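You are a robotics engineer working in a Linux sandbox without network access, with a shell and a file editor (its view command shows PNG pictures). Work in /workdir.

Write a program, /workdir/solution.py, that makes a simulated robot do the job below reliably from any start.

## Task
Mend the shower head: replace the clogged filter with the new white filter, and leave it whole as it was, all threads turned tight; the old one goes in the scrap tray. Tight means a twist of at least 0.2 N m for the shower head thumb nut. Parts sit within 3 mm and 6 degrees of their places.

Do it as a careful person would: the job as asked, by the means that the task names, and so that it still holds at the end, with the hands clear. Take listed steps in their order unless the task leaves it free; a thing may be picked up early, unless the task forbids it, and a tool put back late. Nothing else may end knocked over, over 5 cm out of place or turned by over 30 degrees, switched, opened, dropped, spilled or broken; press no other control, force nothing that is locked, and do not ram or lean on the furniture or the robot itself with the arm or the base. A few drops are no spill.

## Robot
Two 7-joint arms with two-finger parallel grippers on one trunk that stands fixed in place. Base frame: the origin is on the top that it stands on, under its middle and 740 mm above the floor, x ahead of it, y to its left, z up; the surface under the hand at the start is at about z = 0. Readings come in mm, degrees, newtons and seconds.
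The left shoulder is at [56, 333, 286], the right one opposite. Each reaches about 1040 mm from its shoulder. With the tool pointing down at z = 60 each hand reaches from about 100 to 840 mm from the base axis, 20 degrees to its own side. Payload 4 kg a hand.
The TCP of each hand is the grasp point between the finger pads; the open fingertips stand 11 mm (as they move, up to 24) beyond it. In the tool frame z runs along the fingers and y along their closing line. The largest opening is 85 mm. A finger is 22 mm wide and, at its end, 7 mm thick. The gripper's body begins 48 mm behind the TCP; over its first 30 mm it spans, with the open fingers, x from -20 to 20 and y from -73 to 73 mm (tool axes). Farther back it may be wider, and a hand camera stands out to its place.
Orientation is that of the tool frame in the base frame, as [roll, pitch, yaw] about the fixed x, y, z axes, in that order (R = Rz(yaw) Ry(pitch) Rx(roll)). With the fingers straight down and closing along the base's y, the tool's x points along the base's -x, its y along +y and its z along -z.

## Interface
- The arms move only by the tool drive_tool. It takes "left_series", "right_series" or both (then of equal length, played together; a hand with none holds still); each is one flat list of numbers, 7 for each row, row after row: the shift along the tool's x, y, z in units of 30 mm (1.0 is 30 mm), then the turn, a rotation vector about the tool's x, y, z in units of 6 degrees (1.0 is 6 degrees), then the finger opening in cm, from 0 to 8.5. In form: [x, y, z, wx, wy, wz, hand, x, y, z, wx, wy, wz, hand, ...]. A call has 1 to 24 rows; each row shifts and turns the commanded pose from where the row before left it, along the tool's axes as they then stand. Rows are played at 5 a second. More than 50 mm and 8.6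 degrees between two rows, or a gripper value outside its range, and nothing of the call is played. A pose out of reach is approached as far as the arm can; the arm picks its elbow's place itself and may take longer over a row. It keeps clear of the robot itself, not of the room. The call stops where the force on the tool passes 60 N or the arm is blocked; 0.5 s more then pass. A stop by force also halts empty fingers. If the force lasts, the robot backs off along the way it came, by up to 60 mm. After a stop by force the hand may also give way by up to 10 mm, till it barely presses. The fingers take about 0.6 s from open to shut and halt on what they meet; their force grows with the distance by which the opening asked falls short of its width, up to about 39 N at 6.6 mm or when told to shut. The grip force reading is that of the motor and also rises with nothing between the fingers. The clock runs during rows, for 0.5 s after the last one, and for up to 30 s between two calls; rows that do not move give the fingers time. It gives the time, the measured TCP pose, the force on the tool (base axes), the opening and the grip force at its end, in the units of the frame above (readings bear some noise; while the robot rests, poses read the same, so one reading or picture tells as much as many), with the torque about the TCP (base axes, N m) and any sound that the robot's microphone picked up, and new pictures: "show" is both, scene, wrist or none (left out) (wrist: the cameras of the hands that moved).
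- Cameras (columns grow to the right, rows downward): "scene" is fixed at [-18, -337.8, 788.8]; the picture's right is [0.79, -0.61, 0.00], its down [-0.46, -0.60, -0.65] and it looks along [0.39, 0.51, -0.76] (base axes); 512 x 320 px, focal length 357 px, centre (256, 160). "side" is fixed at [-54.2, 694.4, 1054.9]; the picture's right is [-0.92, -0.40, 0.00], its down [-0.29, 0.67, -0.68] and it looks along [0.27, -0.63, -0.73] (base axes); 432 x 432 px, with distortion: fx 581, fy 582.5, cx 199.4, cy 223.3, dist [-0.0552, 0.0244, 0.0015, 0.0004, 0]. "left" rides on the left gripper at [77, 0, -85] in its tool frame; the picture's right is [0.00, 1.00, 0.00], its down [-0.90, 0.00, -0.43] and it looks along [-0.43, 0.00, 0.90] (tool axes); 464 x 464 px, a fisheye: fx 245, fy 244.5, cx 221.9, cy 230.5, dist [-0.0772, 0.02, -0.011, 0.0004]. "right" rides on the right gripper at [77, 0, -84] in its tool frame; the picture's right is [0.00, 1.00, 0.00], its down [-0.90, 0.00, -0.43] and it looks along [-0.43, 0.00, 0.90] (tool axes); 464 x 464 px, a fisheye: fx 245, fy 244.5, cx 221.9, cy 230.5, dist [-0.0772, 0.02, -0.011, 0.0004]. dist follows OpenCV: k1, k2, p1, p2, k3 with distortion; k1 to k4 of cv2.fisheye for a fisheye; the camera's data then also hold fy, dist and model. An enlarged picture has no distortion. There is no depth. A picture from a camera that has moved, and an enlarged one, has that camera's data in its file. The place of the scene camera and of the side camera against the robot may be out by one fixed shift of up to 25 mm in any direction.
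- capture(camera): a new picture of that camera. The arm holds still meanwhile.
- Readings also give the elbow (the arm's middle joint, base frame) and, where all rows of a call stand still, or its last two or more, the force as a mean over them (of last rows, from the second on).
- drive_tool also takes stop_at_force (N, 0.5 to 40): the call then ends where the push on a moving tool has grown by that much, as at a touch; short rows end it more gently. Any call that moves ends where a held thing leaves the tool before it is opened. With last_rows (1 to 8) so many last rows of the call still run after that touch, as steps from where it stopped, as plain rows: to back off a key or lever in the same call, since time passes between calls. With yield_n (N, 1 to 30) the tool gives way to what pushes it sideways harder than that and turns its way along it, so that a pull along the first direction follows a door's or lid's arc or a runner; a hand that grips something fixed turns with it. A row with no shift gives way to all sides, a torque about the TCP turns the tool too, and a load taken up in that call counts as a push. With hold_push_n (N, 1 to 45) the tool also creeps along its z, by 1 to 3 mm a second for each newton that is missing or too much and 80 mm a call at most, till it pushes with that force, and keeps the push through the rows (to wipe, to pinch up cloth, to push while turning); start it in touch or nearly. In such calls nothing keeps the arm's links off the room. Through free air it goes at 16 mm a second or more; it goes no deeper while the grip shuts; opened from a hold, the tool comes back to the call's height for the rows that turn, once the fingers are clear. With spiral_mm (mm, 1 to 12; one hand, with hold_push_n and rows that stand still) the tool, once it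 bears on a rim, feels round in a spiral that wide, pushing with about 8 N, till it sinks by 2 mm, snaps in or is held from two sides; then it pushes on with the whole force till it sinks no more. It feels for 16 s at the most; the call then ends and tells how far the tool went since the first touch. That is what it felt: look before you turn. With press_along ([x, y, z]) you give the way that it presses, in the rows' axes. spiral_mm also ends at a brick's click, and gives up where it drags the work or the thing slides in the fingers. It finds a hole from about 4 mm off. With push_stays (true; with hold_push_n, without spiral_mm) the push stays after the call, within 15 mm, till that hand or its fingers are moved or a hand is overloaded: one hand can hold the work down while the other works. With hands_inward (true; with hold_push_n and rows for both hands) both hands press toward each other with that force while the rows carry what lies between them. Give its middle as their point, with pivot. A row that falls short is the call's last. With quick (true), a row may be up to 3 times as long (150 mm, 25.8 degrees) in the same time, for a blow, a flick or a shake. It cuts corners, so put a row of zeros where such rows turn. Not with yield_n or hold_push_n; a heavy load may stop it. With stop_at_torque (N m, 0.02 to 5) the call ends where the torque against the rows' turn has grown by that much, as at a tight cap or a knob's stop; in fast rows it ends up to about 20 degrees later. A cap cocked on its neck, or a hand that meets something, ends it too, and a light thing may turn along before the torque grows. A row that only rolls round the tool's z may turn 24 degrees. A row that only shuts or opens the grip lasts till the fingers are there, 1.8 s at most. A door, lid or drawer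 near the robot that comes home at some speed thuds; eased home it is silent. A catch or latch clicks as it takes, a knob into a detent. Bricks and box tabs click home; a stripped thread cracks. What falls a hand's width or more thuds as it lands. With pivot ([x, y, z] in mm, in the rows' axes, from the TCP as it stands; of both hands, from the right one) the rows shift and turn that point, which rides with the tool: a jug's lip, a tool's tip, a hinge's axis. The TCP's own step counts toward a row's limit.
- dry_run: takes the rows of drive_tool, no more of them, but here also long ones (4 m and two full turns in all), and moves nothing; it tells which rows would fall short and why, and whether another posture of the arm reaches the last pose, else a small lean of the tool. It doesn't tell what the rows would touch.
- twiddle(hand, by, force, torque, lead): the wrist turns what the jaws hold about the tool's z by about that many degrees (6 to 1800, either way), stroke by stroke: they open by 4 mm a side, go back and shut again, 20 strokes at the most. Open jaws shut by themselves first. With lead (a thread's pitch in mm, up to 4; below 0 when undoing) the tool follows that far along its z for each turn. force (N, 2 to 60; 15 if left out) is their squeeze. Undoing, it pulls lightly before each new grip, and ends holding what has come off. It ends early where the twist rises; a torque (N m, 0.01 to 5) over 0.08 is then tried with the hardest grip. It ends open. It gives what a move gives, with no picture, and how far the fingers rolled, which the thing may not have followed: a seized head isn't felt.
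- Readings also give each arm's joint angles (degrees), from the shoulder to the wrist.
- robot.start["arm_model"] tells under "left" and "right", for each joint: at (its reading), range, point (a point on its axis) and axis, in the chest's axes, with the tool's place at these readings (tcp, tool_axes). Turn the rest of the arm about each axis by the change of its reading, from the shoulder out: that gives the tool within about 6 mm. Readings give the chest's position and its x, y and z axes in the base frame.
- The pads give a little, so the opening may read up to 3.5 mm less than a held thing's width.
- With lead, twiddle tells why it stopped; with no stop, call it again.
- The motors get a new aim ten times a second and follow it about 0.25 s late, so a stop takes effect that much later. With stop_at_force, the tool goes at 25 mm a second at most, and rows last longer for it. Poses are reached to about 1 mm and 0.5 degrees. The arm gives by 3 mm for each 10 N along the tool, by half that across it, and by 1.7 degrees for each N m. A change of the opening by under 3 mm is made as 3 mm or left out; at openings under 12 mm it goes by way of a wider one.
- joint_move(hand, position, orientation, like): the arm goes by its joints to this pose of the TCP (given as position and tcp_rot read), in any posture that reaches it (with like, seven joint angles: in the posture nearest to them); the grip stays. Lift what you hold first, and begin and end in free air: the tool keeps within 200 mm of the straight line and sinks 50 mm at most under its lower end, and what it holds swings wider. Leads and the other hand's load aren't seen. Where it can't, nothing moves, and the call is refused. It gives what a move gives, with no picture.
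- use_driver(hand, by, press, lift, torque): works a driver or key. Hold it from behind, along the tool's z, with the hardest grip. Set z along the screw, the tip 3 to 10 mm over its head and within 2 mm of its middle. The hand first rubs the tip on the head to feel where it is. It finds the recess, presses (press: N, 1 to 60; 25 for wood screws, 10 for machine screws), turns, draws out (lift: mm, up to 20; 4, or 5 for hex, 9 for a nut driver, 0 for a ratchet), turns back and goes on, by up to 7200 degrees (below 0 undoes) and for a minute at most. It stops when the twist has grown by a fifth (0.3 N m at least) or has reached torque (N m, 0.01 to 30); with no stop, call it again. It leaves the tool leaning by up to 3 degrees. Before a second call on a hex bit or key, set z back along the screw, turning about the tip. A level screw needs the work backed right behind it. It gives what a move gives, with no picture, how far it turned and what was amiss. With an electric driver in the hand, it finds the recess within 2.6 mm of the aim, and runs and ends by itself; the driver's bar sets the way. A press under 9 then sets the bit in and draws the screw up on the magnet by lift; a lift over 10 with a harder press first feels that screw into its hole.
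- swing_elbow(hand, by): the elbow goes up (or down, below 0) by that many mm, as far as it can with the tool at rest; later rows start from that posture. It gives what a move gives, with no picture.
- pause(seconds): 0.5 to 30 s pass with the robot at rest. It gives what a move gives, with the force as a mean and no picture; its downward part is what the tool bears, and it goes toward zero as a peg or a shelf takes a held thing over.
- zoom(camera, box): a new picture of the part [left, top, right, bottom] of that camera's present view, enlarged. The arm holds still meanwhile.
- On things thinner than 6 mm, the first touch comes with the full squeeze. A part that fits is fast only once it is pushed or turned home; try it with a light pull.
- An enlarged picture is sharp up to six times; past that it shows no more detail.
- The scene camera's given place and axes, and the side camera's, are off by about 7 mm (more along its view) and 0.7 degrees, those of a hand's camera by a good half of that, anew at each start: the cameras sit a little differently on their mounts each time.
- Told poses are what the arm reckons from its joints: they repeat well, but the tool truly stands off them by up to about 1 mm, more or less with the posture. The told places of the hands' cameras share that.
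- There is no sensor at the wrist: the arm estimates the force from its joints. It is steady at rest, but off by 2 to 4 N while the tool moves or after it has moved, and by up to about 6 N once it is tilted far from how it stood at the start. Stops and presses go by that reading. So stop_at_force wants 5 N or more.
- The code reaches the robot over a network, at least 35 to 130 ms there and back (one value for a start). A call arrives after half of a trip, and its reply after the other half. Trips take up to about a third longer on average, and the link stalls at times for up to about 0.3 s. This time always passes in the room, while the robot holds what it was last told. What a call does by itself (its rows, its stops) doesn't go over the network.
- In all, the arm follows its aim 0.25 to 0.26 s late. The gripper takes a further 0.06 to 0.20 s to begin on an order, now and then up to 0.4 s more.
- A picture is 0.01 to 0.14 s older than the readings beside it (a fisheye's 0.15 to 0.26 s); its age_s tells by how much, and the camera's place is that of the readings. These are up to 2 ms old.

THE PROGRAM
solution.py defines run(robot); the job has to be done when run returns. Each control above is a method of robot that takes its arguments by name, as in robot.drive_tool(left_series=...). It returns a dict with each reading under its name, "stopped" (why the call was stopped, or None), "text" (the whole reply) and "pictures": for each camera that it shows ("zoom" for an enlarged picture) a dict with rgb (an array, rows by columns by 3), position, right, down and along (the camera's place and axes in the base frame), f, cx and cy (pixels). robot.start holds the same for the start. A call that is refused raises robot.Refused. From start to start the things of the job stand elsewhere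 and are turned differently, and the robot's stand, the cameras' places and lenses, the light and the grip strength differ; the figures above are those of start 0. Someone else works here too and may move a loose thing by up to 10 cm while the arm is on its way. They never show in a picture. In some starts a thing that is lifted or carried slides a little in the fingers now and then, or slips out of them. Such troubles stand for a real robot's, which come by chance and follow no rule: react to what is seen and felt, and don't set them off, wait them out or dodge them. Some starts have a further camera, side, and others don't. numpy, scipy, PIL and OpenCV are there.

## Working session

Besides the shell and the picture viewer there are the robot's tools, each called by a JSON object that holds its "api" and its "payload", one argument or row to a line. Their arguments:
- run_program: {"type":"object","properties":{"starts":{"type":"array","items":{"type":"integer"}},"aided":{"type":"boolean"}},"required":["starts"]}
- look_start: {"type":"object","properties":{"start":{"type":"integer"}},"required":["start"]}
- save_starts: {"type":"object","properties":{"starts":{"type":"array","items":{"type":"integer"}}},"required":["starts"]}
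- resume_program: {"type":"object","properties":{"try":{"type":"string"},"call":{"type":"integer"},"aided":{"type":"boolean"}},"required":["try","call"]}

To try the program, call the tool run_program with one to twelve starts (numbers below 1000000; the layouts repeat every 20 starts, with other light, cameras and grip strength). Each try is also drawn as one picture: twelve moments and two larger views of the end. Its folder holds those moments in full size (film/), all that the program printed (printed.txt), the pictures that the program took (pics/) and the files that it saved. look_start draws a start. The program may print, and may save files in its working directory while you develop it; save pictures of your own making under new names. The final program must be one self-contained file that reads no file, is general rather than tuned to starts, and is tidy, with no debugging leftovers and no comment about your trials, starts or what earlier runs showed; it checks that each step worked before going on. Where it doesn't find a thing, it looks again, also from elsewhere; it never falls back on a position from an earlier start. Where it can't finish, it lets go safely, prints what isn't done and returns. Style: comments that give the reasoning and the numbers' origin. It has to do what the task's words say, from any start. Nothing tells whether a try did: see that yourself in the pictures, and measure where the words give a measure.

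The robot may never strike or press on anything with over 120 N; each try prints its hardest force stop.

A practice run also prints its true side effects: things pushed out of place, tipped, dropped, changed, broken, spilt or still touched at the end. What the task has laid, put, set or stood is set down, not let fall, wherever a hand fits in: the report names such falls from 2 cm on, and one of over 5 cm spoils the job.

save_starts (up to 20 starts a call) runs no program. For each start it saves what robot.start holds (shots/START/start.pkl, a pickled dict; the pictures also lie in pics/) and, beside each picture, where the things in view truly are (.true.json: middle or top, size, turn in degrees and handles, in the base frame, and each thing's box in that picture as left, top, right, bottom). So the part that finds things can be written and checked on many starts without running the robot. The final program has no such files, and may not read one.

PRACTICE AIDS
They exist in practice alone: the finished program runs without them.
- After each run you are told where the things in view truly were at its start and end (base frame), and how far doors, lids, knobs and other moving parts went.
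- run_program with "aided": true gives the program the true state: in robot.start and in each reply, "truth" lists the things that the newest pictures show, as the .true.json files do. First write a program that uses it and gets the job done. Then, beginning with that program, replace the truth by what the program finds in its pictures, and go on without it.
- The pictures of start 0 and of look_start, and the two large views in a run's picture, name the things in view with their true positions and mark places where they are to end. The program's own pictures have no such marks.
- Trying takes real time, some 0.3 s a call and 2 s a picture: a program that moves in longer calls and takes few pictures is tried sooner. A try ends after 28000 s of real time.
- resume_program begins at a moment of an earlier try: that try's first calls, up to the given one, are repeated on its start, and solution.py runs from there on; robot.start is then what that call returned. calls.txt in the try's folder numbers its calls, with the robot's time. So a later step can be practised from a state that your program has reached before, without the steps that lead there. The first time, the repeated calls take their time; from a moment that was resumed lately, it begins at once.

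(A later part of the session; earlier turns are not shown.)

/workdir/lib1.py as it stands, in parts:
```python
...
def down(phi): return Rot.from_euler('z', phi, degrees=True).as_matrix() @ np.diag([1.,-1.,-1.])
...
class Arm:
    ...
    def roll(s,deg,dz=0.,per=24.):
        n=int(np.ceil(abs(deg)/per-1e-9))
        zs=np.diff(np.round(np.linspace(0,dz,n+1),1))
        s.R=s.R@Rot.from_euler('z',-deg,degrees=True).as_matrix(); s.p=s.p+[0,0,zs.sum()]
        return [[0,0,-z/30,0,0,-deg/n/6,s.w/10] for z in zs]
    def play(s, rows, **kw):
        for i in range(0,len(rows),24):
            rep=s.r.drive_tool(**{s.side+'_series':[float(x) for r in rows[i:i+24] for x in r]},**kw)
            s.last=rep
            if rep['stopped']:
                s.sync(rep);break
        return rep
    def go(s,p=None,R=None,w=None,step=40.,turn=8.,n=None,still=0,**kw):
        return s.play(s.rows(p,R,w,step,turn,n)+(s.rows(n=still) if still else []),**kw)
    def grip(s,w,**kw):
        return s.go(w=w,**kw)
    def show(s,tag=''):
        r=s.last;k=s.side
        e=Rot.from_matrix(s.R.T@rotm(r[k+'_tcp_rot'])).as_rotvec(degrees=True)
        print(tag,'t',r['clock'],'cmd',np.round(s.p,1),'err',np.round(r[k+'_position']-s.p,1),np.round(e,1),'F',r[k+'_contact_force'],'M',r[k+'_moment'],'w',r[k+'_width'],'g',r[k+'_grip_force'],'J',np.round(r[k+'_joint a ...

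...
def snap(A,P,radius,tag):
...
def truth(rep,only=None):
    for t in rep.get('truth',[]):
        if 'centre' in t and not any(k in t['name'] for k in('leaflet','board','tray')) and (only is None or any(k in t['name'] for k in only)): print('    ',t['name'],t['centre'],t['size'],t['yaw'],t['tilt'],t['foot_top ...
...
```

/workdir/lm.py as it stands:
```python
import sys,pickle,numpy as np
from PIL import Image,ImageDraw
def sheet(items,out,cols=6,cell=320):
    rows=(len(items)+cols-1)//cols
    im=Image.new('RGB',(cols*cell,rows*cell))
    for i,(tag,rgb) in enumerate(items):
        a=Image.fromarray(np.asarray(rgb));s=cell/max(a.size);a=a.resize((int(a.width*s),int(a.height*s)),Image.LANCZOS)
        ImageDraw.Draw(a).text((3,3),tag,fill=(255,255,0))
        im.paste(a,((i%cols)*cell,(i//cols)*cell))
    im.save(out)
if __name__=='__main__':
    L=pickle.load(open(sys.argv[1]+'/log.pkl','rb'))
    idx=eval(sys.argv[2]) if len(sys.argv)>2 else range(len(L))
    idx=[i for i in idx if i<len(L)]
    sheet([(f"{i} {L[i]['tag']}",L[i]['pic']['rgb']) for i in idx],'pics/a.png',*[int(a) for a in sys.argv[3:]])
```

{"api": "resume_program", "payload": {
  "try": "006_start7",
  "call": 113,
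  "aided": true
}}

```text
start 7: the program ran to its end; ended at 227 s after 24 calls; force stops 0; side effects: none; picture: runs/007_start7/film.png
truly, at the start (base frame, mm): white filter middle [415.0, -55.0, 15.0], turned -5.0 degrees; spray face middle [330.0, 160.0, 81.0], turned -90.0 degrees; shower head thumb nut middle [330.0, 160.0, 108.0], turned -90.0 degrees; scrap tray top [310.0, -120.0, 13.0], turned -90.0 degrees; shower head body middle [330.0, 160.0, 61.0], turned -90.0 degrees; scrap tray middle [310.0, -120.0, 20.0], turned -90.0 degrees; shower head parts board middle [360.0, 160.0, 13.0], turned -90.0 degrees; shower head leaflet middle [647.0, 213.0, 133.0], turned -90.0 degrees
truly, at the end (base frame, mm): white filter middle [415.0, -55.0, 15.0], turned -5.0 degrees; flow limiter middle [391.0, 380.0, 15.0], turned -87.0 degrees; swirl wheel middle [470.0, 290.0, 15.0], turned -86.0 degrees; spray face middle [390.0, 290.0, 29.0], turned -85.0 degrees; shower head thumb nut middle [471.0, 380.0, 16.0], turned 34.0 degrees; clogged filter middle [330.0, 160.0, 68.0], turned -88.0 degrees; scrap tray top [310.0, -120.0, 13.0], turned -90.0 degrees; shower head body middle [330.0, 160.0, 61.0], turned -90.0 degrees; shower head parts board middle [360.0, 160.0, 13.0], turned -90.0 degrees; scrap tray middle [310.0, -120.0, 20.0], turned -90.0 degrees; shower head leaflet middle [647.0, 213.0, 133.0], turned -90.0 degrees
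 128  -9  30 -22] 
     clogged filter [330.0, 160.0, 73.0] [40.0, 38.0, 12.0] -88.0 1 [66.0, 79.0]
     shower head body [330.0, 160.0, 66.0] [56.0, 56.0, 103.0] -87.0 0 [14.0, 118.0]
twist up t 212.4 cmd [329.6 159.2  92.2] err [ 0.   0.4 -0.2] [-0.2 -0.   0.3] F [-0.8, 0.9, -1.2] M [-0.01, -0.07, 0.27] w 40.0 g 37.0 J [ 42  23  12 128  -9  30 -22] 
     clogged filter [330.0, 160.0, 73.0] [40.0, 38.0, 12.0] -88.0 1 [67.0, 80.0]
     shower head body [330.0, 160.0, 61.0] [56.0, 56.0, 103.0] -93.0 0 [9.0, 112.0]
helix t 216.2 cmd [329.6 159.2  92.2] err [ 0.9  0.2 -0.1] [-0.1 -0.2 -0.1] F [-1.1, -0.1, -0.3] M [-0.11, -0.25, 0.24] w 40.0 g 37.5 J [ 62  26  39 128 -29  34 -91] 
     clogged filter [330.0, 160.0, 73.0] [40.0, 38.0, 12.0] 3.0 1 [67.0, 79.0]
     shower head body [330.0, 160.0, 61.0] [56.0, 56.0, 103.0] -87.0 0 [9.0, 112.0]
helix t 218.6 cmd [329.6 159.2  98.2] err [-0.1  0.3  0.1] [-0.   0.   0.4] F [-1.3, 0.6, -2.7] M [-0.19, -0.16, 0.24] w 40.0 g 37.1 J [ 43  22  14 127  -9  32 -22] 
     clogged filter [330.0, 159.0, 79.0] [40.0, 38.0, 12.0] -88.0 1 [73.0, 86.0]
     shower head body [330.0, 160.0, 61.0] [56.0, 56.0, 103.0] -93.0 0 [9.0, 112.0]
down t 220.8 cmd [329.6 159.2  86.2] err [0.5 0.  0. ] [-0.   0.   0.3] F [-2.0, 0.6, 1.0] M [-0.15, -0.13, 0.34] w 40.0 g 37.1 J [ 42  24  13 128 -10  29 -21] 
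     clogged filter [331.0, 159.0, 67.0] [40.0, 38.0, 12.0] -88.0 1 [61.0, 74.0]
     shower head body [330.0, 160.0, 61.0] [56.0, 56.0, 103.0] -93.0 1 [9.0, 112.0]
side t 222.6 cmd [332.6 159.2  86.2] err [-1.4  0.3  0.3] [ 0.  -0.3  0.3] F [-4.0, -0.3, 1.2] M [-0.2, -0.04, 0.33] w 40.0 g 36.4 J [ 42  24  13 128 -10  30 -21] 
     clogged filter [331.0, 160.0, 68.0] [40.0, 38.0, 12.0] -88.0 1 [61.0, 74.0]
     shower head body [331.0, 160.0, 61.0] [56.0, 56.0, 103.0] -92.0 1 [9.0, 113.0]
side lift t 225.4 cmd [332.6 159.2  94.2] err [ 0.2 -0.1 -0.6] [-0.   0.   0.3] F [-2.0, 0.7, -3.0] M [-0.15, -0.18, 0.01] w 40.0 g 36.7 J [ 42  23  13 127 -10  31 -22] 
     clogged filter [333.0, 159.0, 75.0] [40.0, 38.0, 12.0] -88.0 1 [68.0, 81.0]
     shower head body [333.0, 159.0, 67.0] [56.0, 56.0, 103.0] -90.0 3 [14.0, 120.0]
open t 226.8 cmd [332.6 159.2  94.2] err [ 0.5 -0.1  0.6] [-0.   0.   0.3] F [-1.5, 1.0, -1.1] M [-0.24, -0.16, 0.05] w 54.7 g 0.1 J [ 42  23  13 127 -10  31 -22] 
     clogged filter [330.0, 160.0, 68.0] [40.0, 38.0, 12.0] -88.0 3 [61.0, 75.0]
     shower head body [330.0, 160.0, 61.0] [56.0, 56.0, 103.0] -90.0 0 [9.0, 112.0]
```

```bash
cd /workdir; d=$(ls -d runs/007*); cat $d/printed.txt | cut -c1-200;  python3 lm.py $d "range(20)" 5 360
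```

```text
start t 197.3 cmd [329.6 159.2  86.2] err [0. 0. 0.] [0. 0. 0.] F [-1.1, -0.2, -0.9] M [0.17, -0.18, 0.25] w 57.6 g 0.1 J [ 42  24  12 128 -10  29 -22] 
grip t 198.5 cmd [329.6 159.2  86.2] err [0.  0.1 0. ] [0. 0. 0.] F [-1.2, -0.1, -0.9] M [0.15, -0.19, 0.25] w 40.0 g 36.9 J [ 42  24  12 128 -10  29 -22] 
     clogged filter [330.0, 159.0, 67.0] [40.0, 38.0, 12.0] -87.0 1 [61.0, 74.0]
     shower head body [330.0, 159.0, 61.0] [56.0, 56.0, 103.0] -88.0 1 [9.0, 113.0]
lift6 t 200.9 cmd [329.6 159.2  92.2] err [-0.3  0.3 -1.2] [0. 0. 0.] F [-0.8, -0.4, -2.9] M [0.06, -0.13, 0.15] w 40.0 g 37.0 J [ 42  23  13 128 -10  30 -22] 
     clogged filter [330.0, 160.0, 72.0] [40.0, 38.0, 12.0] -87.0 1 [66.0, 79.0]
     shower head body [330.0, 160.0, 66.0] [56.0, 56.0, 103.0] -88.0 1 [14.0, 118.0]
twisted t 207.2 cmd [329.6 159.2  86.2] err [0.4 0.3 0.1] [-0.1 -0.2  0.2] F [-0.8, 0.9, -0.7] M [-0.05, -0.14, -0.01] w 40.0 g 37.4 J [ 41  24  11 128  -9  29 -22] 
     clogged filter [330.0, 159.0, 67.0] [40.0, 38.0, 12.0] -88.0 1 [61.0, 74.0]
     shower head body [330.0, 160.0, 61.0] [56.0, 56.0, 103.0] -87.0 0 [9.0, 112.0]
lift6 after twist t 209.6 cmd [329.6 159.2  92.2] err [ 0.   0.5 -0.7] [-0.2 -0.2  0.3] F [-0.2, 0.3, -3.4] M [0.09, -0.01, -0.01] w 40.0 g 36.3 J [ 41  23  12 128  -9  30 -22] 
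     clogged filter [330.0, 160.0, 73.0] [40.0, 38.0, 12.0] -88.0 1 [66.0, 79.0]
     shower head body [330.0, 160.0, 66.0] [56.0, 56.0, 103.0] -87.0 0 [14.0, 118.0]
twist up t 212.4 cmd [329.6 159.2  92.2] err [ 0.   0.4 -0.2] [-0.2 -0.   0.3] F [-0.8, 0.9, -1.2] M [-0.01, -0.07, 0.27] w 40.0 g 37.0 J [ 42  23  12 128  -9  30 -22] 
     clogged filter [330.0, 160.0, 73.0] [40.0, 38.0, 12.0] -88.0 1 [67.0, 80.0]
     shower head body [330.0, 160.0, 61.0] [56.0, 56.0, 103.0] -93.0 0 [9.0, 112.0]
helix t 216.2 cmd [329.6 159.2  92.2] err [ 0.9  0.2 -0.1] [-0.1 -0.2 -0.1] F [-1.1, -0.1, -0.3] M [-0.11, -0.25, 0.24] w 40.0 g 37.5 J [ 62  26  39 128 -29  34 -91] 
     clogged filter [330.0, 160.0, 73.0] [40.0, 38.0, 12.0] 3.0 1 [67.0, 79.0]
     shower head body [330.0, 160.0, 61.0] [56.0, 56.0, 103.0] -87.0 0 [9.0, 112.0]
helix t 218.6 cmd [329.6 159.2  98.2] err [-0.1  0.3  0.1] [-0.   0.   0.4] F [-1.3, 0.6, -2.7] M [-0.19, -0.16, 0.24] w 40.0 g 37.1 J [ 43  22  14 127  -9  32 -22] 
     clogged filter [330.0, 159.0, 79.0] [40.0, 38.0, 12.0] -88.0 1 [73.0, 86.0]
     shower head body [330.0, 160.0, 61.0] [56.0, 56.0, 103.0] -93.0 0 [9.0, 112.0]
down t 220.8 cmd [329.6 159.2  86.2] err [0.5 0.  0. ] [-0.   0.   0.3] F [-2.0, 0.6, 1.0] M [-0.15, -0.13, 0.34] w 40.0 g 37.1 J [ 42  24  13 128 -10  29 -21] 
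     clogged filter [331.0, 159.0, 67.0] [40.0, 38.0, 12.0] -88.0 1 [61.0, 74.0]
     shower head body [330.0, 160.0, 61.0] [56.0, 56.0, 103.0] -93.0 1 [9.0, 112.0]
side t 222.6 cmd [332.6 159.2  86.2] err [-1.4  0.3  0.3] [ 0.  -0.3  0.3] F [-4.0, -0.3, 1.2] M [-0.2, -0.04, 0.33] w 40.0 g 36.4 J [ 42  24  13 128 -10  30 -21] 
     clogged filter [331.0, 160.0, 68.0] [40.0, 38.0, 12.0] -88.0 1 [61.0, 74.0]
     shower head body [331.0, 160.0, 61.0] [56.0, 56.0, 103.0] -92.0 1 [9.0, 113.0]
side lift t 225.4 cmd [332.6 159.2  94.2] err [ 0.2 -0.1 -0.6] [-0.   0.   0.3] F [-2.0, 0.7, -3.0] M [-0.15, -0.18, 0.01] w 40.0 g 36.7 J [ 42  23  13 127 -10  31 -22] 
     clogged filter [333.0, 159.0, 75.0] [40.0, 38.0, 12.0] -88.0 1 [68.0, 81.0]
     shower head body [333.0, 159.0, 67.0] [56.0, 56.0, 103.0] -90.0 3 [14.0, 120.0]
open t 226.8 cmd [332.6 159.2  94.2] err [ 0.5 -0.1  0.6] [-0.   0.   0.3] F [-1.5, 1.0, -1.1] M [-0.24, -0.16, 0.05] w 54.7 g 0.1 J [ 42  23  13 127 -10  31 -22] 
     clogged filter [330.0, 160.0, 68.0] [40.0, 38.0, 12.0] -88.0 3 [61.0, 75.0]
     shower head body [330.0, 160.0, 61.0] [56.0, 56.0, 103.0] -90.0 0 [9.0, 112.0]
```

```bash
cd /workdir; cat > t7.py <<'EOF'
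def find(rep,key):
    for t in rep['truth']:
        if key in t['name'] and 'centre' in t: return t
def run(robot):
    A=Arm(robot,'left')
    H=np.array([330.,160.,0]);A.show('start');p0=A.p.copy()
    def see(tag,z=75):
        A.show(tag);rep=snap(A,np.array([330,160,z]),45,tag);truth(rep,['filter','body']);return rep
    A.grip(32)
    A.play(A.roll(-90,6,per=12));see('helix')
    A.play(A.roll(180,18,per=18));see('helix',95)
    A.grip(55,still=2);see('open mid',95)
    A.go(n=5);see('open mid later',95)
    A.grip(32,still=1);A.show('regrip')
    for i in range(4):
        A.go(A.p-[0,0,3],step=1,still=3);A.show('push');print(A.last.get('left_mean force'))
    see('pushed',85)
    A.play(A.roll(-180,20,per=18));see('helix',100)
    A.play(A.roll(180,20,per=18));see('helix',110)
    A.play(A.roll(-90,10,per=18));see('helix',120)
    A.go(A.p+[0,0,10])
    A.go([310,-120,A.p[2]],down(0),step=30);A.go([310,-120,13+25.3],step=20);A.grip(52);A.go(A.p+[0,0,50],still=1)
    rep=snap(A,np.array([310,-120,25.]),60,'tray');truth(rep)
    A.go([415,-55,90],w=58);A.go([415,-55,34],step=20,still=1);A.grip(30);A.go([415,-55,182],step=25)
    A.go([320,160,182],step=30,still=1);rep=snap(A,np.array([330,160,112.]),25,'stud')
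    rep=snap(A,A.p-[0,0,13],37,'held');truth(rep,['filter','body'])
    t=find(rep,'white');xy=np.array(A.last['left_position'][:2])+H[:2]-t['centre'][:2]
    A.go(np.r_[xy,141],step=20,still=2);see('above',125)
    for i in range(10):
        A.go(A.p-[0,0,5.5],step=2,still=3);A.show('push');print(A.last.get('left_mean force'))
        if i in (2,4,6):see('p',A.p[2]-15)
    A.grip(55,still=1);see('open')
    A.go(A.p+[0,0,70],step=20,still=1);see('up')
EOF
cat lib1.py t7.py > solution.py
```

```text
(no output)
```

{"api": "resume_program", "payload": {
  "try": "006_start7",
  "call": 113,
  "aided": true
}}

```text
start 7: the program crashed; ended at 217 s after 16 calls; force stops 0; side effects: sh filter old is still touched; picture: runs/008_start7/film.png
truly, at the start (base frame, mm): white filter middle [415.0, -55.0, 15.0], turned -5.0 degrees; spray face middle [330.0, 160.0, 81.0], turned -90.0 degrees; shower head thumb nut middle [330.0, 160.0, 108.0], turned -90.0 degrees; scrap tray top [310.0, -120.0, 13.0], turned -90.0 degrees; shower head body middle [330.0, 160.0, 61.0], turned -90.0 degrees; scrap tray middle [310.0, -120.0, 20.0], turned -90.0 degrees; shower head parts board middle [360.0, 160.0, 13.0], turned -90.0 degrees; shower head leaflet middle [647.0, 213.0, 133.0], turned -90.0 degrees
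truly, at the end (base frame, mm): white filter middle [415.0, -55.0, 15.0], turned -5.0 degrees; flow limiter middle [391.0, 380.0, 15.0], turned -87.0 degrees; swirl wheel middle [470.0, 290.0, 15.0], turned -86.0 degrees; spray face middle [390.0, 290.0, 29.0], turned -85.0 degrees; shower head thumb nut middle [471.0, 380.0, 16.0], turned 34.0 degrees; clogged filter middle [330.0, 160.0, 81.0], turned 2.0 degrees; scrap tray top [310.0, -120.0, 13.0], turned -90.0 degrees; shower head body middle [330.0, 160.0, 61.0], turned -87.0 degrees; shower head parts board middle [360.0, 160.0, 13.0], turned -90.0 degrees; scrap tray middle [310.0, -120.0, 20.0], turned -90.0 degrees; shower head leaflet middle [647.0, 213.0, 133.0], turned -90.0 degrees
.0, 56.0, 103.0] -87.0 0 [9.0, 112.0]
open mid later t 207.8 cmd [329.6 159.2 110.2] err [ 0.5 -0.3 -0.1] [-0.  -0.1  0.3] F [-0.2, 0.4, -1.5] M [-0.04, 0.12, 0.27] w 54.7 g 0.2 J [ 86  46  85 128 -55  62 -59] 
     white filter [415.0, -55.0, 15.0] [40.0, 38.0, 12.0] -5.0 0 [9.0, 21.0]
     clogged filter [330.0, 159.0, 91.0] [40.0, 38.0, 12.0] 2.0 1 [85.0, 97.0]
     shower head body [330.0, 160.0, 61.0] [56.0, 56.0, 103.0] -87.0 0 [9.0, 112.0]
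regrip t 209.3 cmd [329.6 159.2 110.2] err [ 0.4 -0.3 -0.1] [-0.  -0.1  0.3] F [-0.2, 0.4, -1.4] M [-0.05, 0.12, 0.28] w 40.0 g 37.0 J [ 86  46  85 128 -55  62 -59] 
push t 211.2 cmd [329.6 159.2 107.2] err [0.5 0.1 1.7] [-0.1 -0.2  0.3] F [-0.5, -0.3, 4.4] M [-0.01, 0.09, 0.34] w 40.0 g 37.0 J [ 86  46  85 128 -55  62 -59] 
[-0.52, -0.27, 4.29]
push t 213.1 cmd [329.6 159.2 104.2] err [1.3 0.3 2.3] [-0.1 -0.3  0.3] F [-1.0, -0.1, 5.6] M [-0.01, 0.05, 0.41] w 40.0 g 37.6 J [ 86  46  85 128 -56  61 -59] 
[-1.02, -0.15, 5.59]
push t 214.9 cmd [329.6 159.2 101.2] err [1.1 0.1 2.9] [-0.2 -0.2  0.2] F [0.4, 0.0, 5.5] M [0.0, 0.05, 0.36] w 40.0 g 37.8 J [ 86  47  84 128 -56  61 -58] 
[0.41, -0.02, 5.52]
push t 216.8 cmd [329.6 159.2  98.2] err [0.9 0.3 2.2] [-0.1 -0.2  0.3] F [0.4, -0.5, 5.2] M [0.02, 0.03, 0.39] w 40.0 g 37.2 J [ 85  47  84 129 -57  60 -58] 
[0.22, -0.59, 5.58]
pushed t 216.8 cmd [329.6 159.2  98.2] err [0.9 0.3 2.2] [-0.1 -0.2  0.3] F [0.4, -0.5, 5.2] M [0.02, 0.03, 0.39] w 40.0 g 37.2 J [ 85  47  84 129 -57  60 -58] 
     white filter [415.0, -55.0, 15.0] [40.0, 38.0, 12.0] -5.0 0 [9.0, 21.0]
     clogged filter [330.0, 160.0, 81.0] [40.0, 38.0, 12.0] 2.0 0 [75.0, 87.0]
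     shower head body [330.0, 160.0, 61.0] [56.0, 56.0, 103.0] -87.0 0 [9.0, 112.0]
Traceback (most recent call last):
  File "solution.py", line 90, in run
    A.play(A.roll(-180,20,per=18));see('helix',100)
    ~~~~~~^^^^^^^^^^^^^^^^^^^^^^^^
  File "solution.py", line 33, in play
    rep=s.r.drive_tool(**{s.side+'_series':[float(x) for r in rows[i:i+24] for x in r]},**kw)
Refused: row 1 steps farther than a row can; nothing moved
```

```bash
cd /workdir; d=$(ls -d runs/008*); cat $d/printed.txt | cut -c1-170;  python3 lm.py $d "range(20)" 6 300
```

```text
start t 197.3 cmd [329.6 159.2  86.2] err [0. 0. 0.] [0. 0. 0.] F [-1.1, -0.2, -0.9] M [0.17, -0.18, 0.25] w 57.6 g 0.1 J [ 42  24  12 128 -10  29 -22] 
helix t 200.8 cmd [329.6 159.2  92.2] err [ 0.4 -0.1 -0.1] [0.1 0.  0.4] F [-0.5, 0.2, -1.9] M [-0.01, 0.08, 0.1] w 40.0 g 37.0 J [ 21  24 -14 127  11  30  46] 
     white filter [415.0, -55.0, 15.0] [40.0, 38.0, 12.0] -5.0 0 [9.0, 21.0]
     clogged filter [330.0, 159.0, 73.0] [40.0, 38.0, 12.0] -178.0 1 [67.0, 80.0]
     shower head body [330.0, 159.0, 61.0] [56.0, 56.0, 103.0] -93.0 1 [9.0, 113.0]
helix t 204.0 cmd [329.6 159.2 110.2] err [ 0.6 -0.5 -0.1] [ 0.1 -0.2  0.2] F [0.0, 0.6, -3.3] M [-0.09, 0.13, 0.28] w 40.0 g 36.9 J [ 86  46  85 128 -55  62 -59] 
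     white filter [415.0, -55.0, 15.0] [40.0, 38.0, 12.0] -5.0 0 [9.0, 21.0]
     clogged filter [330.0, 159.0, 91.0] [40.0, 38.0, 12.0] 2.0 1 [85.0, 97.0]
     shower head body [330.0, 160.0, 61.0] [56.0, 56.0, 103.0] -87.0 0 [9.0, 112.0]
open mid t 205.9 cmd [329.6 159.2 110.2] err [ 0.5 -0.3 -0.1] [-0.  -0.1  0.3] F [-0.1, 0.4, -1.5] M [-0.05, 0.13, 0.27] w 54.7 g 0.0 J [ 86  46  85 128 -55  62 -59] 
     white filter [415.0, -55.0, 15.0] [40.0, 38.0, 12.0] -5.0 0 [9.0, 21.0]
     clogged filter [330.0, 159.0, 91.0] [40.0, 38.0, 12.0] 2.0 1 [85.0, 97.0]
     shower head body [330.0, 160.0, 61.0] [56.0, 56.0, 103.0] -87.0 0 [9.0, 112.0]
open mid later t 207.8 cmd [329.6 159.2 110.2] err [ 0.5 -0.3 -0.1] [-0.  -0.1  0.3] F [-0.2, 0.4, -1.5] M [-0.04, 0.12, 0.27] w 54.7 g 0.2 J [ 86  46  85 128 -55  62 -59
     white filter [415.0, -55.0, 15.0] [40.0, 38.0, 12.0] -5.0 0 [9.0, 21.0]
     clogged filter [330.0, 159.0, 91.0] [40.0, 38.0, 12.0] 2.0 1 [85.0, 97.0]
     shower head body [330.0, 160.0, 61.0] [56.0, 56.0, 103.0] -87.0 0 [9.0, 112.0]
regrip t 209.3 cmd [329.6 159.2 110.2] err [ 0.4 -0.3 -0.1] [-0.  -0.1  0.3] F [-0.2, 0.4, -1.4] M [-0.05, 0.12, 0.28] w 40.0 g 37.0 J [ 86  46  85 128 -55  62 -59] 
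push t 211.2 cmd [329.6 159.2 107.2] err [0.5 0.1 1.7] [-0.1 -0.2  0.3] F [-0.5, -0.3, 4.4] M [-0.01, 0.09, 0.34] w 40.0 g 37.0 J [ 86  46  85 128 -55  62 -59] 
[-0.52, -0.27, 4.29]
push t 213.1 cmd [329.6 159.2 104.2] err [1.3 0.3 2.3] [-0.1 -0.3  0.3] F [-1.0, -0.1, 5.6] M [-0.01, 0.05, 0.41] w 40.0 g 37.6 J [ 86  46  85 128 -56  61 -59] 
[-1.02, -0.15, 5.59]
push t 214.9 cmd [329.6 159.2 101.2] err [1.1 0.1 2.9] [-0.2 -0.2  0.2] F [0.4, 0.0, 5.5] M [0.0, 0.05, 0.36] w 40.0 g 37.8 J [ 86  47  84 128 -56  61 -58] 
[0.41, -0.02, 5.52]
push t 216.8 cmd [329.6 159.2  98.2] err [0.9 0.3 2.2] [-0.1 -0.2  0.3] F [0.4, -0.5, 5.2] M [0.02, 0.03, 0.39] w 40.0 g 37.2 J [ 85  47  84 129 -57  60 -58] 
[0.22, -0.59, 5.58]
pushed t 216.8 cmd [329.6 159.2  98.2] err [0.9 0.3 2.2] [-0.1 -0.2  0.3] F [0.4, -0.5, 5.2] M [0.02, 0.03, 0.39] w 40.0 g 37.2 J [ 85  47  84 129 -57  60 -58] 
     white filter [415.0, -55.0, 15.0] [40.0, 38.0, 12.0] -5.0 0 [9.0, 21.0]
     clogged filter [330.0, 160.0, 81.0] [40.0, 38.0, 12.0] 2.0 0 [75.0, 87.0]
     shower head body [330.0, 160.0, 61.0] [56.0, 56.0, 103.0] -87.0 0 [9.0, 112.0]
Traceback (most recent call last):
  File "solution.py", line 90, in run
    A.play(A.roll(-180,20,per=18));see('helix',100)
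    ~~~~~~^^^^^^^^^^^^^^^^^^^^^^^^
  File "solution.py", line 33, in play
    rep=s.r.drive_tool(**{s.side+'_series':[float(x) for r in rows[i:i+24] for x in r]},**kw)
Refused: row 1 steps farther than a row can; nothing moved
```

View /workdir/pics/a.png

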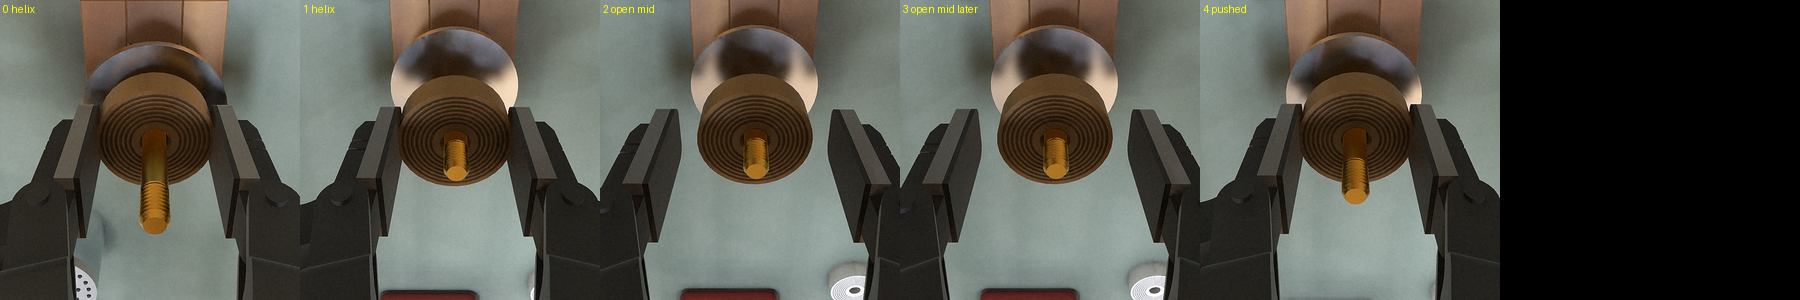

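```bash
cd /workdir; cat > v0.py <<'EOF'
import numpy as np, cv2, pickle
from scipy.spatial.transform import Rotation as Rot
from scipy.optimize import least_squares
class View:
    def __init__(s,pic,mount=np.zeros(6)):
        s.pic=pic; s.set(mount); s.img=pic['rgb'].astype(np.float32)
    def set(s,mount):
        A=np.stack([s.pic['right'],s.pic['down'],s.pic['along']],1)
        s.R=A@Rot.from_rotvec(mount[3:],degrees=True).as_matrix(); s.o=s.pic['position']+A@mount[:3]
    def project(s,P):
        d=(np.asarray(P,float)-s.o)@s.R; pic=s.pic
        if pic.get('model')=='fisheye':
            r=np.hypot(d[...,0],d[...,1])+1e-9;t=np.arctan2(r,d[...,2]);k=pic['dist']
            g=t*(1+k[0]*t**2+k[1]*t**4+k[2]*t**6+k[3]*t**8)/r
        else: g=1/d[...,2]
        return np.stack([pic['cx']+pic['f']*d[...,0]*g,pic['cy']+pic.get('fy',pic['f'])*d[...,1]*g],-1)
    def sample(s,P,img=None):
        uv=s.project(P).astype(np.float32)
        return cv2.remap(s.img if img is None else img,uv[...,0],uv[...,1],cv2.INTER_LINEAR,borderMode=cv2.BORDER_REPLICATE)
    def plan(s,c,half,res):
        a=np.arange(-half,half+res/2,res); X,Y=np.meshgrid(c[0]+a,c[1]+a,indexing='ij')
        P=np.stack([X,Y,np.full_like(X,c[2])],-1)
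        return s.sample(P),P
def dots(v,c):
    res=0.2
    im,P=v.plan(c,45,res); g=np.log(im.mean(2)+8)
    d=cv2.GaussianBlur(g,(0,0),3/res*0.6)-cv2.GaussianBlur(g,(0,0),0.7/res)
    mx=(d==cv2.dilate(d,np.ones((15,15))))&(d>0.06)
    pts=[]
    for i,j in zip(*np.nonzero(mx)):
        if min(i,j)<12 or max(i,j)>len(d)-13: continue
        a=np.linspace(0,2*np.pi,12,endpoint=False)
        ring=cv2.GaussianBlur(g[i-12:i+13,j-12:j+13],(0,0),1.5)
        vals=ring[np.round(12+10*np.sin(a)).astype(int),np.round(12+10*np.cos(a)).astype(int)]-ring[12,12]
        if np.sort(vals)[1]<0.15: continue
        di=(d[i+1,j]-d[i-1,j])/2/(2*d[i,j]-d[i+1,j]-d[i-1,j]);dj=(d[i,j+1]-d[i,j-1])/2/(2*d[i,j]-d[i,j+1]-d[i,j-1])
        pts.append(P[i,j]+[di*res,dj*res,0])
    return np.array(pts),im,P
EOF
cat > c1.py <<'EOF'
from v0 import *
data=[]
for run in ['005_start19','005_start5','005_start18','006_start19','006_start5','006_start18','006_start7']:
    L=pickle.load(open(f'runs/{run}/log.pkl','rb'))
    obs=[]
    for e in L:
        if e['tag']!='cal': continue
        v=View(e['pic']);c=e['aim']*[1,1,0]+[0,0,101]
        p,im,P=dots(v,c)
        best=None
        for dx in np.arange(-12,12,.5):
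            for dy in np.arange(-12,12,.5):
                r=np.hypot(*(p[:,:2]-c[:2]-[dx,dy]).T);sc=np.exp(-((r-23)/.8)**2).sum()
                if best is None or sc>best[0]:best=(sc,c[:2]+[dx,dy])
        cc=best[1];r=np.hypot(*(p[:,:2]-cc).T);a=np.arctan2(*(p[:,:2]-cc).T[::-1])
        o=abs(r-23)<1.5;i=abs(r-17.3)<1.5
        ph=np.angle(np.exp(24j*a[o]).sum())/24
        print(run,np.round(cc-c[:2],1),o.sum(),i.sum(),np.round(np.median(r[o]),2),np.round(np.median(r[i]),2),round(np.degrees(ph),1),np.round(np.degrees(np.angle(np.exp(12j*a[i]).sum())/12),1),round(abs(np.exp(24j*a[o]).mean()),2),round(abs(np.exp(12j*a[i]).mean()),2))
        obs.append((v,v.project(p[o]),np.round(a[o]/np.radians(15))*np.radians(15),e))
    data.append((run,c,obs))
pickle.dump(data,open('/tmp/cal.pkl','wb'))
for run,c,obs in data:
    def f(x):
        out=[]
        for v,uv,a,e in obs:
            v.set(x[:6]);P=np.stack([x[6]+x[9]*np.cos(a+x[8]),x[7]+x[9]*np.sin(a+x[8]),101+0*a],-1)
            out.append(((v.project(P)-uv)*np.linalg.norm(v.o-c)/v.pic['f']).ravel())
        return np.concatenate(out+[x[:3]/40,x[3:6]/4])
    r=least_squares(f,np.r_[np.zeros(6),c[:2],0,23])
    print(run,np.round(r.x,2),np.round(r.fun.std(),3))
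    for v,uv,a,e in obs:
        def g(y):
            P=np.stack([r.x[9]*np.cos(a+y[5]),r.x[9]*np.sin(a+y[5]),0*a],-1)@Rot.from_rotvec([y[3],y[4],0],degrees=True).as_matrix().T+y[:3]
            return (v.project(P)-uv).ravel()
        v.set(r.x[:6]);q=least_squares(g,np.r_[r.x[6:8],101,0,0,0]);print('     ',np.round(q.x[:5]-np.r_[c,0,0],2),round(np.degrees(q.x[5]),2),round(q.fun.std(),2))
EOF
python3 c1.py
```

```text
005_start19 [ 3.  -3.5] 24 11 22.52 16.74 -0.3 -0.2 0.98 0.99
005_start19 [ 2.5 -3. ] 15 8 22.68 17.03 -0.4 0.3 0.56 0.77
005_start19 [ 2.5 -2. ] 15 9 22.75 16.91 -0.2 -0.3 0.57 0.75
005_start19 [ 2.5 -4. ] 16 5 22.63 16.92 -0.3 1.2 0.59 0.85
005_start19 [1.5 4. ] 15 4 22.67 16.79 -0.3 -2.0 0.47 0.75
005_start19 [-2. -6.] 15 4 22.64 16.84 -0.2 -0.1 0.5 0.66
005_start19 [-4.  0.] 15 5 22.66 17.45 -0.4 -2.1 0.5 0.86
005_start19 [ 2.5 -3. ] 15 8 22.65 16.99 -0.3 -0.2 0.57 0.77
005_start5 [ 2. -3.] 24 11 23.38 17.48 0.4 0.5 0.98 0.99
005_start5 [ 2.  -2.5] 24 9 23.24 17.23 0.4 0.2 0.98 0.99
005_start5 [ 2.  -2.5] 23 9 23.28 17.33 0.4 0.1 0.99 1.0
005_start5 [ 1.5 -2.5] 24 9 23.38 17.52 0.4 0.2 0.97 0.99
005_start5 [2. 1.] 24 9 23.43 17.46 0.3 -0.0 0.98 0.99
005_start5 [-2.  -2.5] 24 9 23.32 17.27 0.6 0.6 0.99 1.0
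005_start5 [-1.5  1.5] 24 9 23.42 17.47 0.5 0.4 0.98 0.99
005_start5 [ 1.5 -2.5] 24 9 23.35 17.51 0.4 0.2 0.96 0.98
005_start18 [-1.  -4.5] 24 10 22.53 16.81 -0.1 -0.2 0.98 0.99
005_start18 [ 0. -5.] 19 6 22.56 16.78 -0.1 1.3 0.74 0.92
005_start18 [-1.  -2.5] 18 9 22.59 16.9 -0.4 -1.0 0.78 0.92
005_start18 [-1.  -4.5] 19 7 22.49 16.33 -0.0 0.3 0.71 0.84
005_start18 [4. 1.] 18 6 22.62 16.85 -0.2 1.3 0.72 0.92
005_start18 [-5.5 -1. ] 18 7 22.66 16.79 0.2 1.4 0.72 0.93
005_start18 [-1.   3.5] 22 8 22.46 16.94 -0.0 -0.7 0.83 0.94
005_start18 [-1.5 -4.5] 17 9 22.74 16.86 -0.2 0.3 0.54 0.76
006_start19 [ 2.5 -4.5] 14 7 22.75 16.96 -0.2 -0.6 0.55 0.78
006_start19 [1. 3.] 15 6 22.64 16.97 -0.4 -1.7 0.59 0.86
006_start19 [ 1.  -4.5] 15 7 22.81 17.12 -0.3 -0.4 0.41 0.72
006_start19 [-5.   0.5] 15 6 22.68 17.0 -0.1 1.7 0.4 0.8
006_start5 [ 2. -3.] 24 9 23.26 17.35 0.4 0.3 0.98 0.98
006_start5 [2.5 1. ] 24 9 23.46 17.5 0.2 0.3 1.0 1.0
006_start5 [ 0.5 -3.5] 24 9 23.37 17.33 0.6 0.5 1.0 1.0
006_start5 [-2.5  0.5] 24 9 23.36 17.37 0.6 0.6 1.0 1.0
006_start18 [ 0.  -3.5] 17 6 22.76 16.88 -0.0 -1.0 0.72 0.91
006_start18 [4.  0.5] 17 7 22.68 16.85 -0.2 1.2 0.64 0.91
006_start18 [-2. -3.] 18 6 22.62 17.31 0.1 -1.4 0.64 0.88
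006_start18 [-4.5  4. ] 17 6 22.68 16.77 0.1 1.6 0.66 0.89
006_start7 [-1. -2.] 14 7 23.25 16.98 -0.2 0.3 0.51 0.78
006_start7 [ 1.  -2.5] 14 5 23.07 17.95 -0.1 1.0 0.33 0.5
006_start7 [-1.5 -1. ] 15 8 23.32 17.17 0.1 0.1 0.54 0.78
006_start7 [1.5 2.5] 13 4 23.3 17.87 0.1 -0.1 0.35 0.42
005_start19 [-2.1500e+00  1.7100e+00 -8.7600e+00 -4.7000e-01 -6.0000e-02 -1.8000e-01
  3.2999e+02  2.5902e+02 -0.0000e+00  2.3450e+01] 0.09
      [-0.03 -0.98 -0.04 -0.09 -0.12] -0.13 0.1
      [ 0.01 -0.92 -0.03  0.14 -0.15] -0.18 0.12
      [-0.08 -1.   -0.01  0.15 -0.07] -0.15 0.09
      [-0.06 -0.9  -0.2  -0.1   0.67] -0.06 0.09
      [ 0.01 -1.03 -0.2  -0.23  0.15] -0.18 0.14
      [ 0.19 -0.75 -0.46  0.11 -0.18] -0.06 0.12
      [-0.11 -0.89  0.15 -0.71 -0.39] -0.15 0.23
      [-0.08 -1.16 -0.08 -0.07 -0.3 ] -0.14 0.14
005_start5 [-1.9300e+00  7.0000e-01  5.2000e-01 -2.6000e-01 -8.0000e-02  2.2000e-01
  2.8018e+02  1.5940e+02  0.0000e+00  2.3420e+01] 0.104
      [ 0.25 -0.62  0.15  0.12 -0.24] 0.18 0.14
      [ 0.06 -0.57 -0.35  0.02 -0.02] 0.18 0.32
      [ 0.18 -0.58 -0.15 -0.07  0.1 ] 0.16 0.38
      [ 0.17 -0.66 -0.16  0.15  0.43] 0.18 0.13
      [ 0.07 -0.76 -0.06 -0.74 -0.11] 0.05 0.21
      [ 0.14 -0.44 -0.53  0.71 -0.48] 0.24 0.25
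      [ 0.31 -0.46 -0.13 -0.14 -0.83] 0.26 0.35
      [ 0.07 -0.58 -0.09  0.19  0.02] 0.12 0.32
005_start18 [-3.4100e+00 -1.3900e+00 -8.1000e+00 -4.9000e-01 -3.1000e-01 -7.0000e-02
  2.7921e+02  1.0994e+02 -0.0000e+00  2.3390e+01] 0.135
      [-0.91 -0.08 -0.4   0.31  0.13] -0.13 0.12
      [-1.26 -0.06 -0.62  0.19  0.61] -0.11 0.35
      [-0.94 -0.18 -0.37  0.11  0.78] -0.14 0.35
      [-1.06 -0.14 -0.59  0.32  0.52] -0.13 0.09
      [-0.93 -0.37 -0.78 -1.02  0.29] -0.2 0.19
      [-0.52  0.16 -0.84  1.1  -0.34] -0.01 0.15
      [-0.69  0.15 -0.14 -0.04 -0.83] -0.01 0.31
      [-1.11 -0.08 -0.57  0.33 -0.01] -0.18 0.18
006_start19 [ -3.35   5.08  46.25   0.38   0.77  -0.35 330.31 259.03   0.    15.8 ] 0.288
      [ 0.45 -1.47  0.57 -0.59 -1.14] 0.34 0.12
      [-0.03 -0.39  1.    0.41 -0.54] 0.31 0.13
      [ 0.93 -0.88  0.63 -0.78 -0.57] 0.46 0.12
      [ 0.1  -0.93  0.6   0.6   1.14] 0.62 0.23
006_start5 [-1.7200e+00  3.2000e+00  2.7350e+01  2.9000e-01 -8.0000e-02  4.2000e-01
  2.7988e+02  1.5924e+02  0.0000e+00  1.9500e+01] 0.123
      [-0.05 -0.83 -0.23 -0.07 -0.53] -0.02 0.3
      [-0.18 -0.7   0.26 -0.4  -0.17] -0.18 0.2
      [-0.17 -0.67  0.09  0.07 -0.41] 0.06 0.24
      [-0.15 -0.74 -0.01  0.22 -0.13] 0.23 0.41
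006_start18 [-3.5900e+00  2.5300e+00  3.5030e+01  2.8000e-01  1.7000e-01  4.7000e-01
  2.7906e+02  1.0995e+02 -0.0000e+00  1.7400e+01] 0.129
      [-0.81 -0.08  0.05 -0.09 -0.24] -0.43 0.36
      [-1.06 -0.28 -0.08 -0.16 -0.44] -0.51 0.16
      [-0.75 -0.07  0.23 -0.03 -0.17] -0.3 0.24
      [-0.88  0.11 -0.16  0.89  0.53] -0.06 0.28
006_start7 [-1.2700e+00 -1.6400e+00  2.3770e+01 -6.6000e-01  1.0000e-01 -1.2000e-01
  3.2955e+02  1.6025e+02 -0.0000e+00  2.0530e+01] 0.156
      [-0.42  0.18  0.47  0.38  0.44] -0.21 0.19
      [-0.34  0.39 -0.4  -1.75 -0.07] -0.21 0.37
      [-0.61  0.39 -0.18  0.98  0.58] -0.11 0.27
      [-0.7  -0.18  0.13  1.67 -1.56] 0.31 0.55
```

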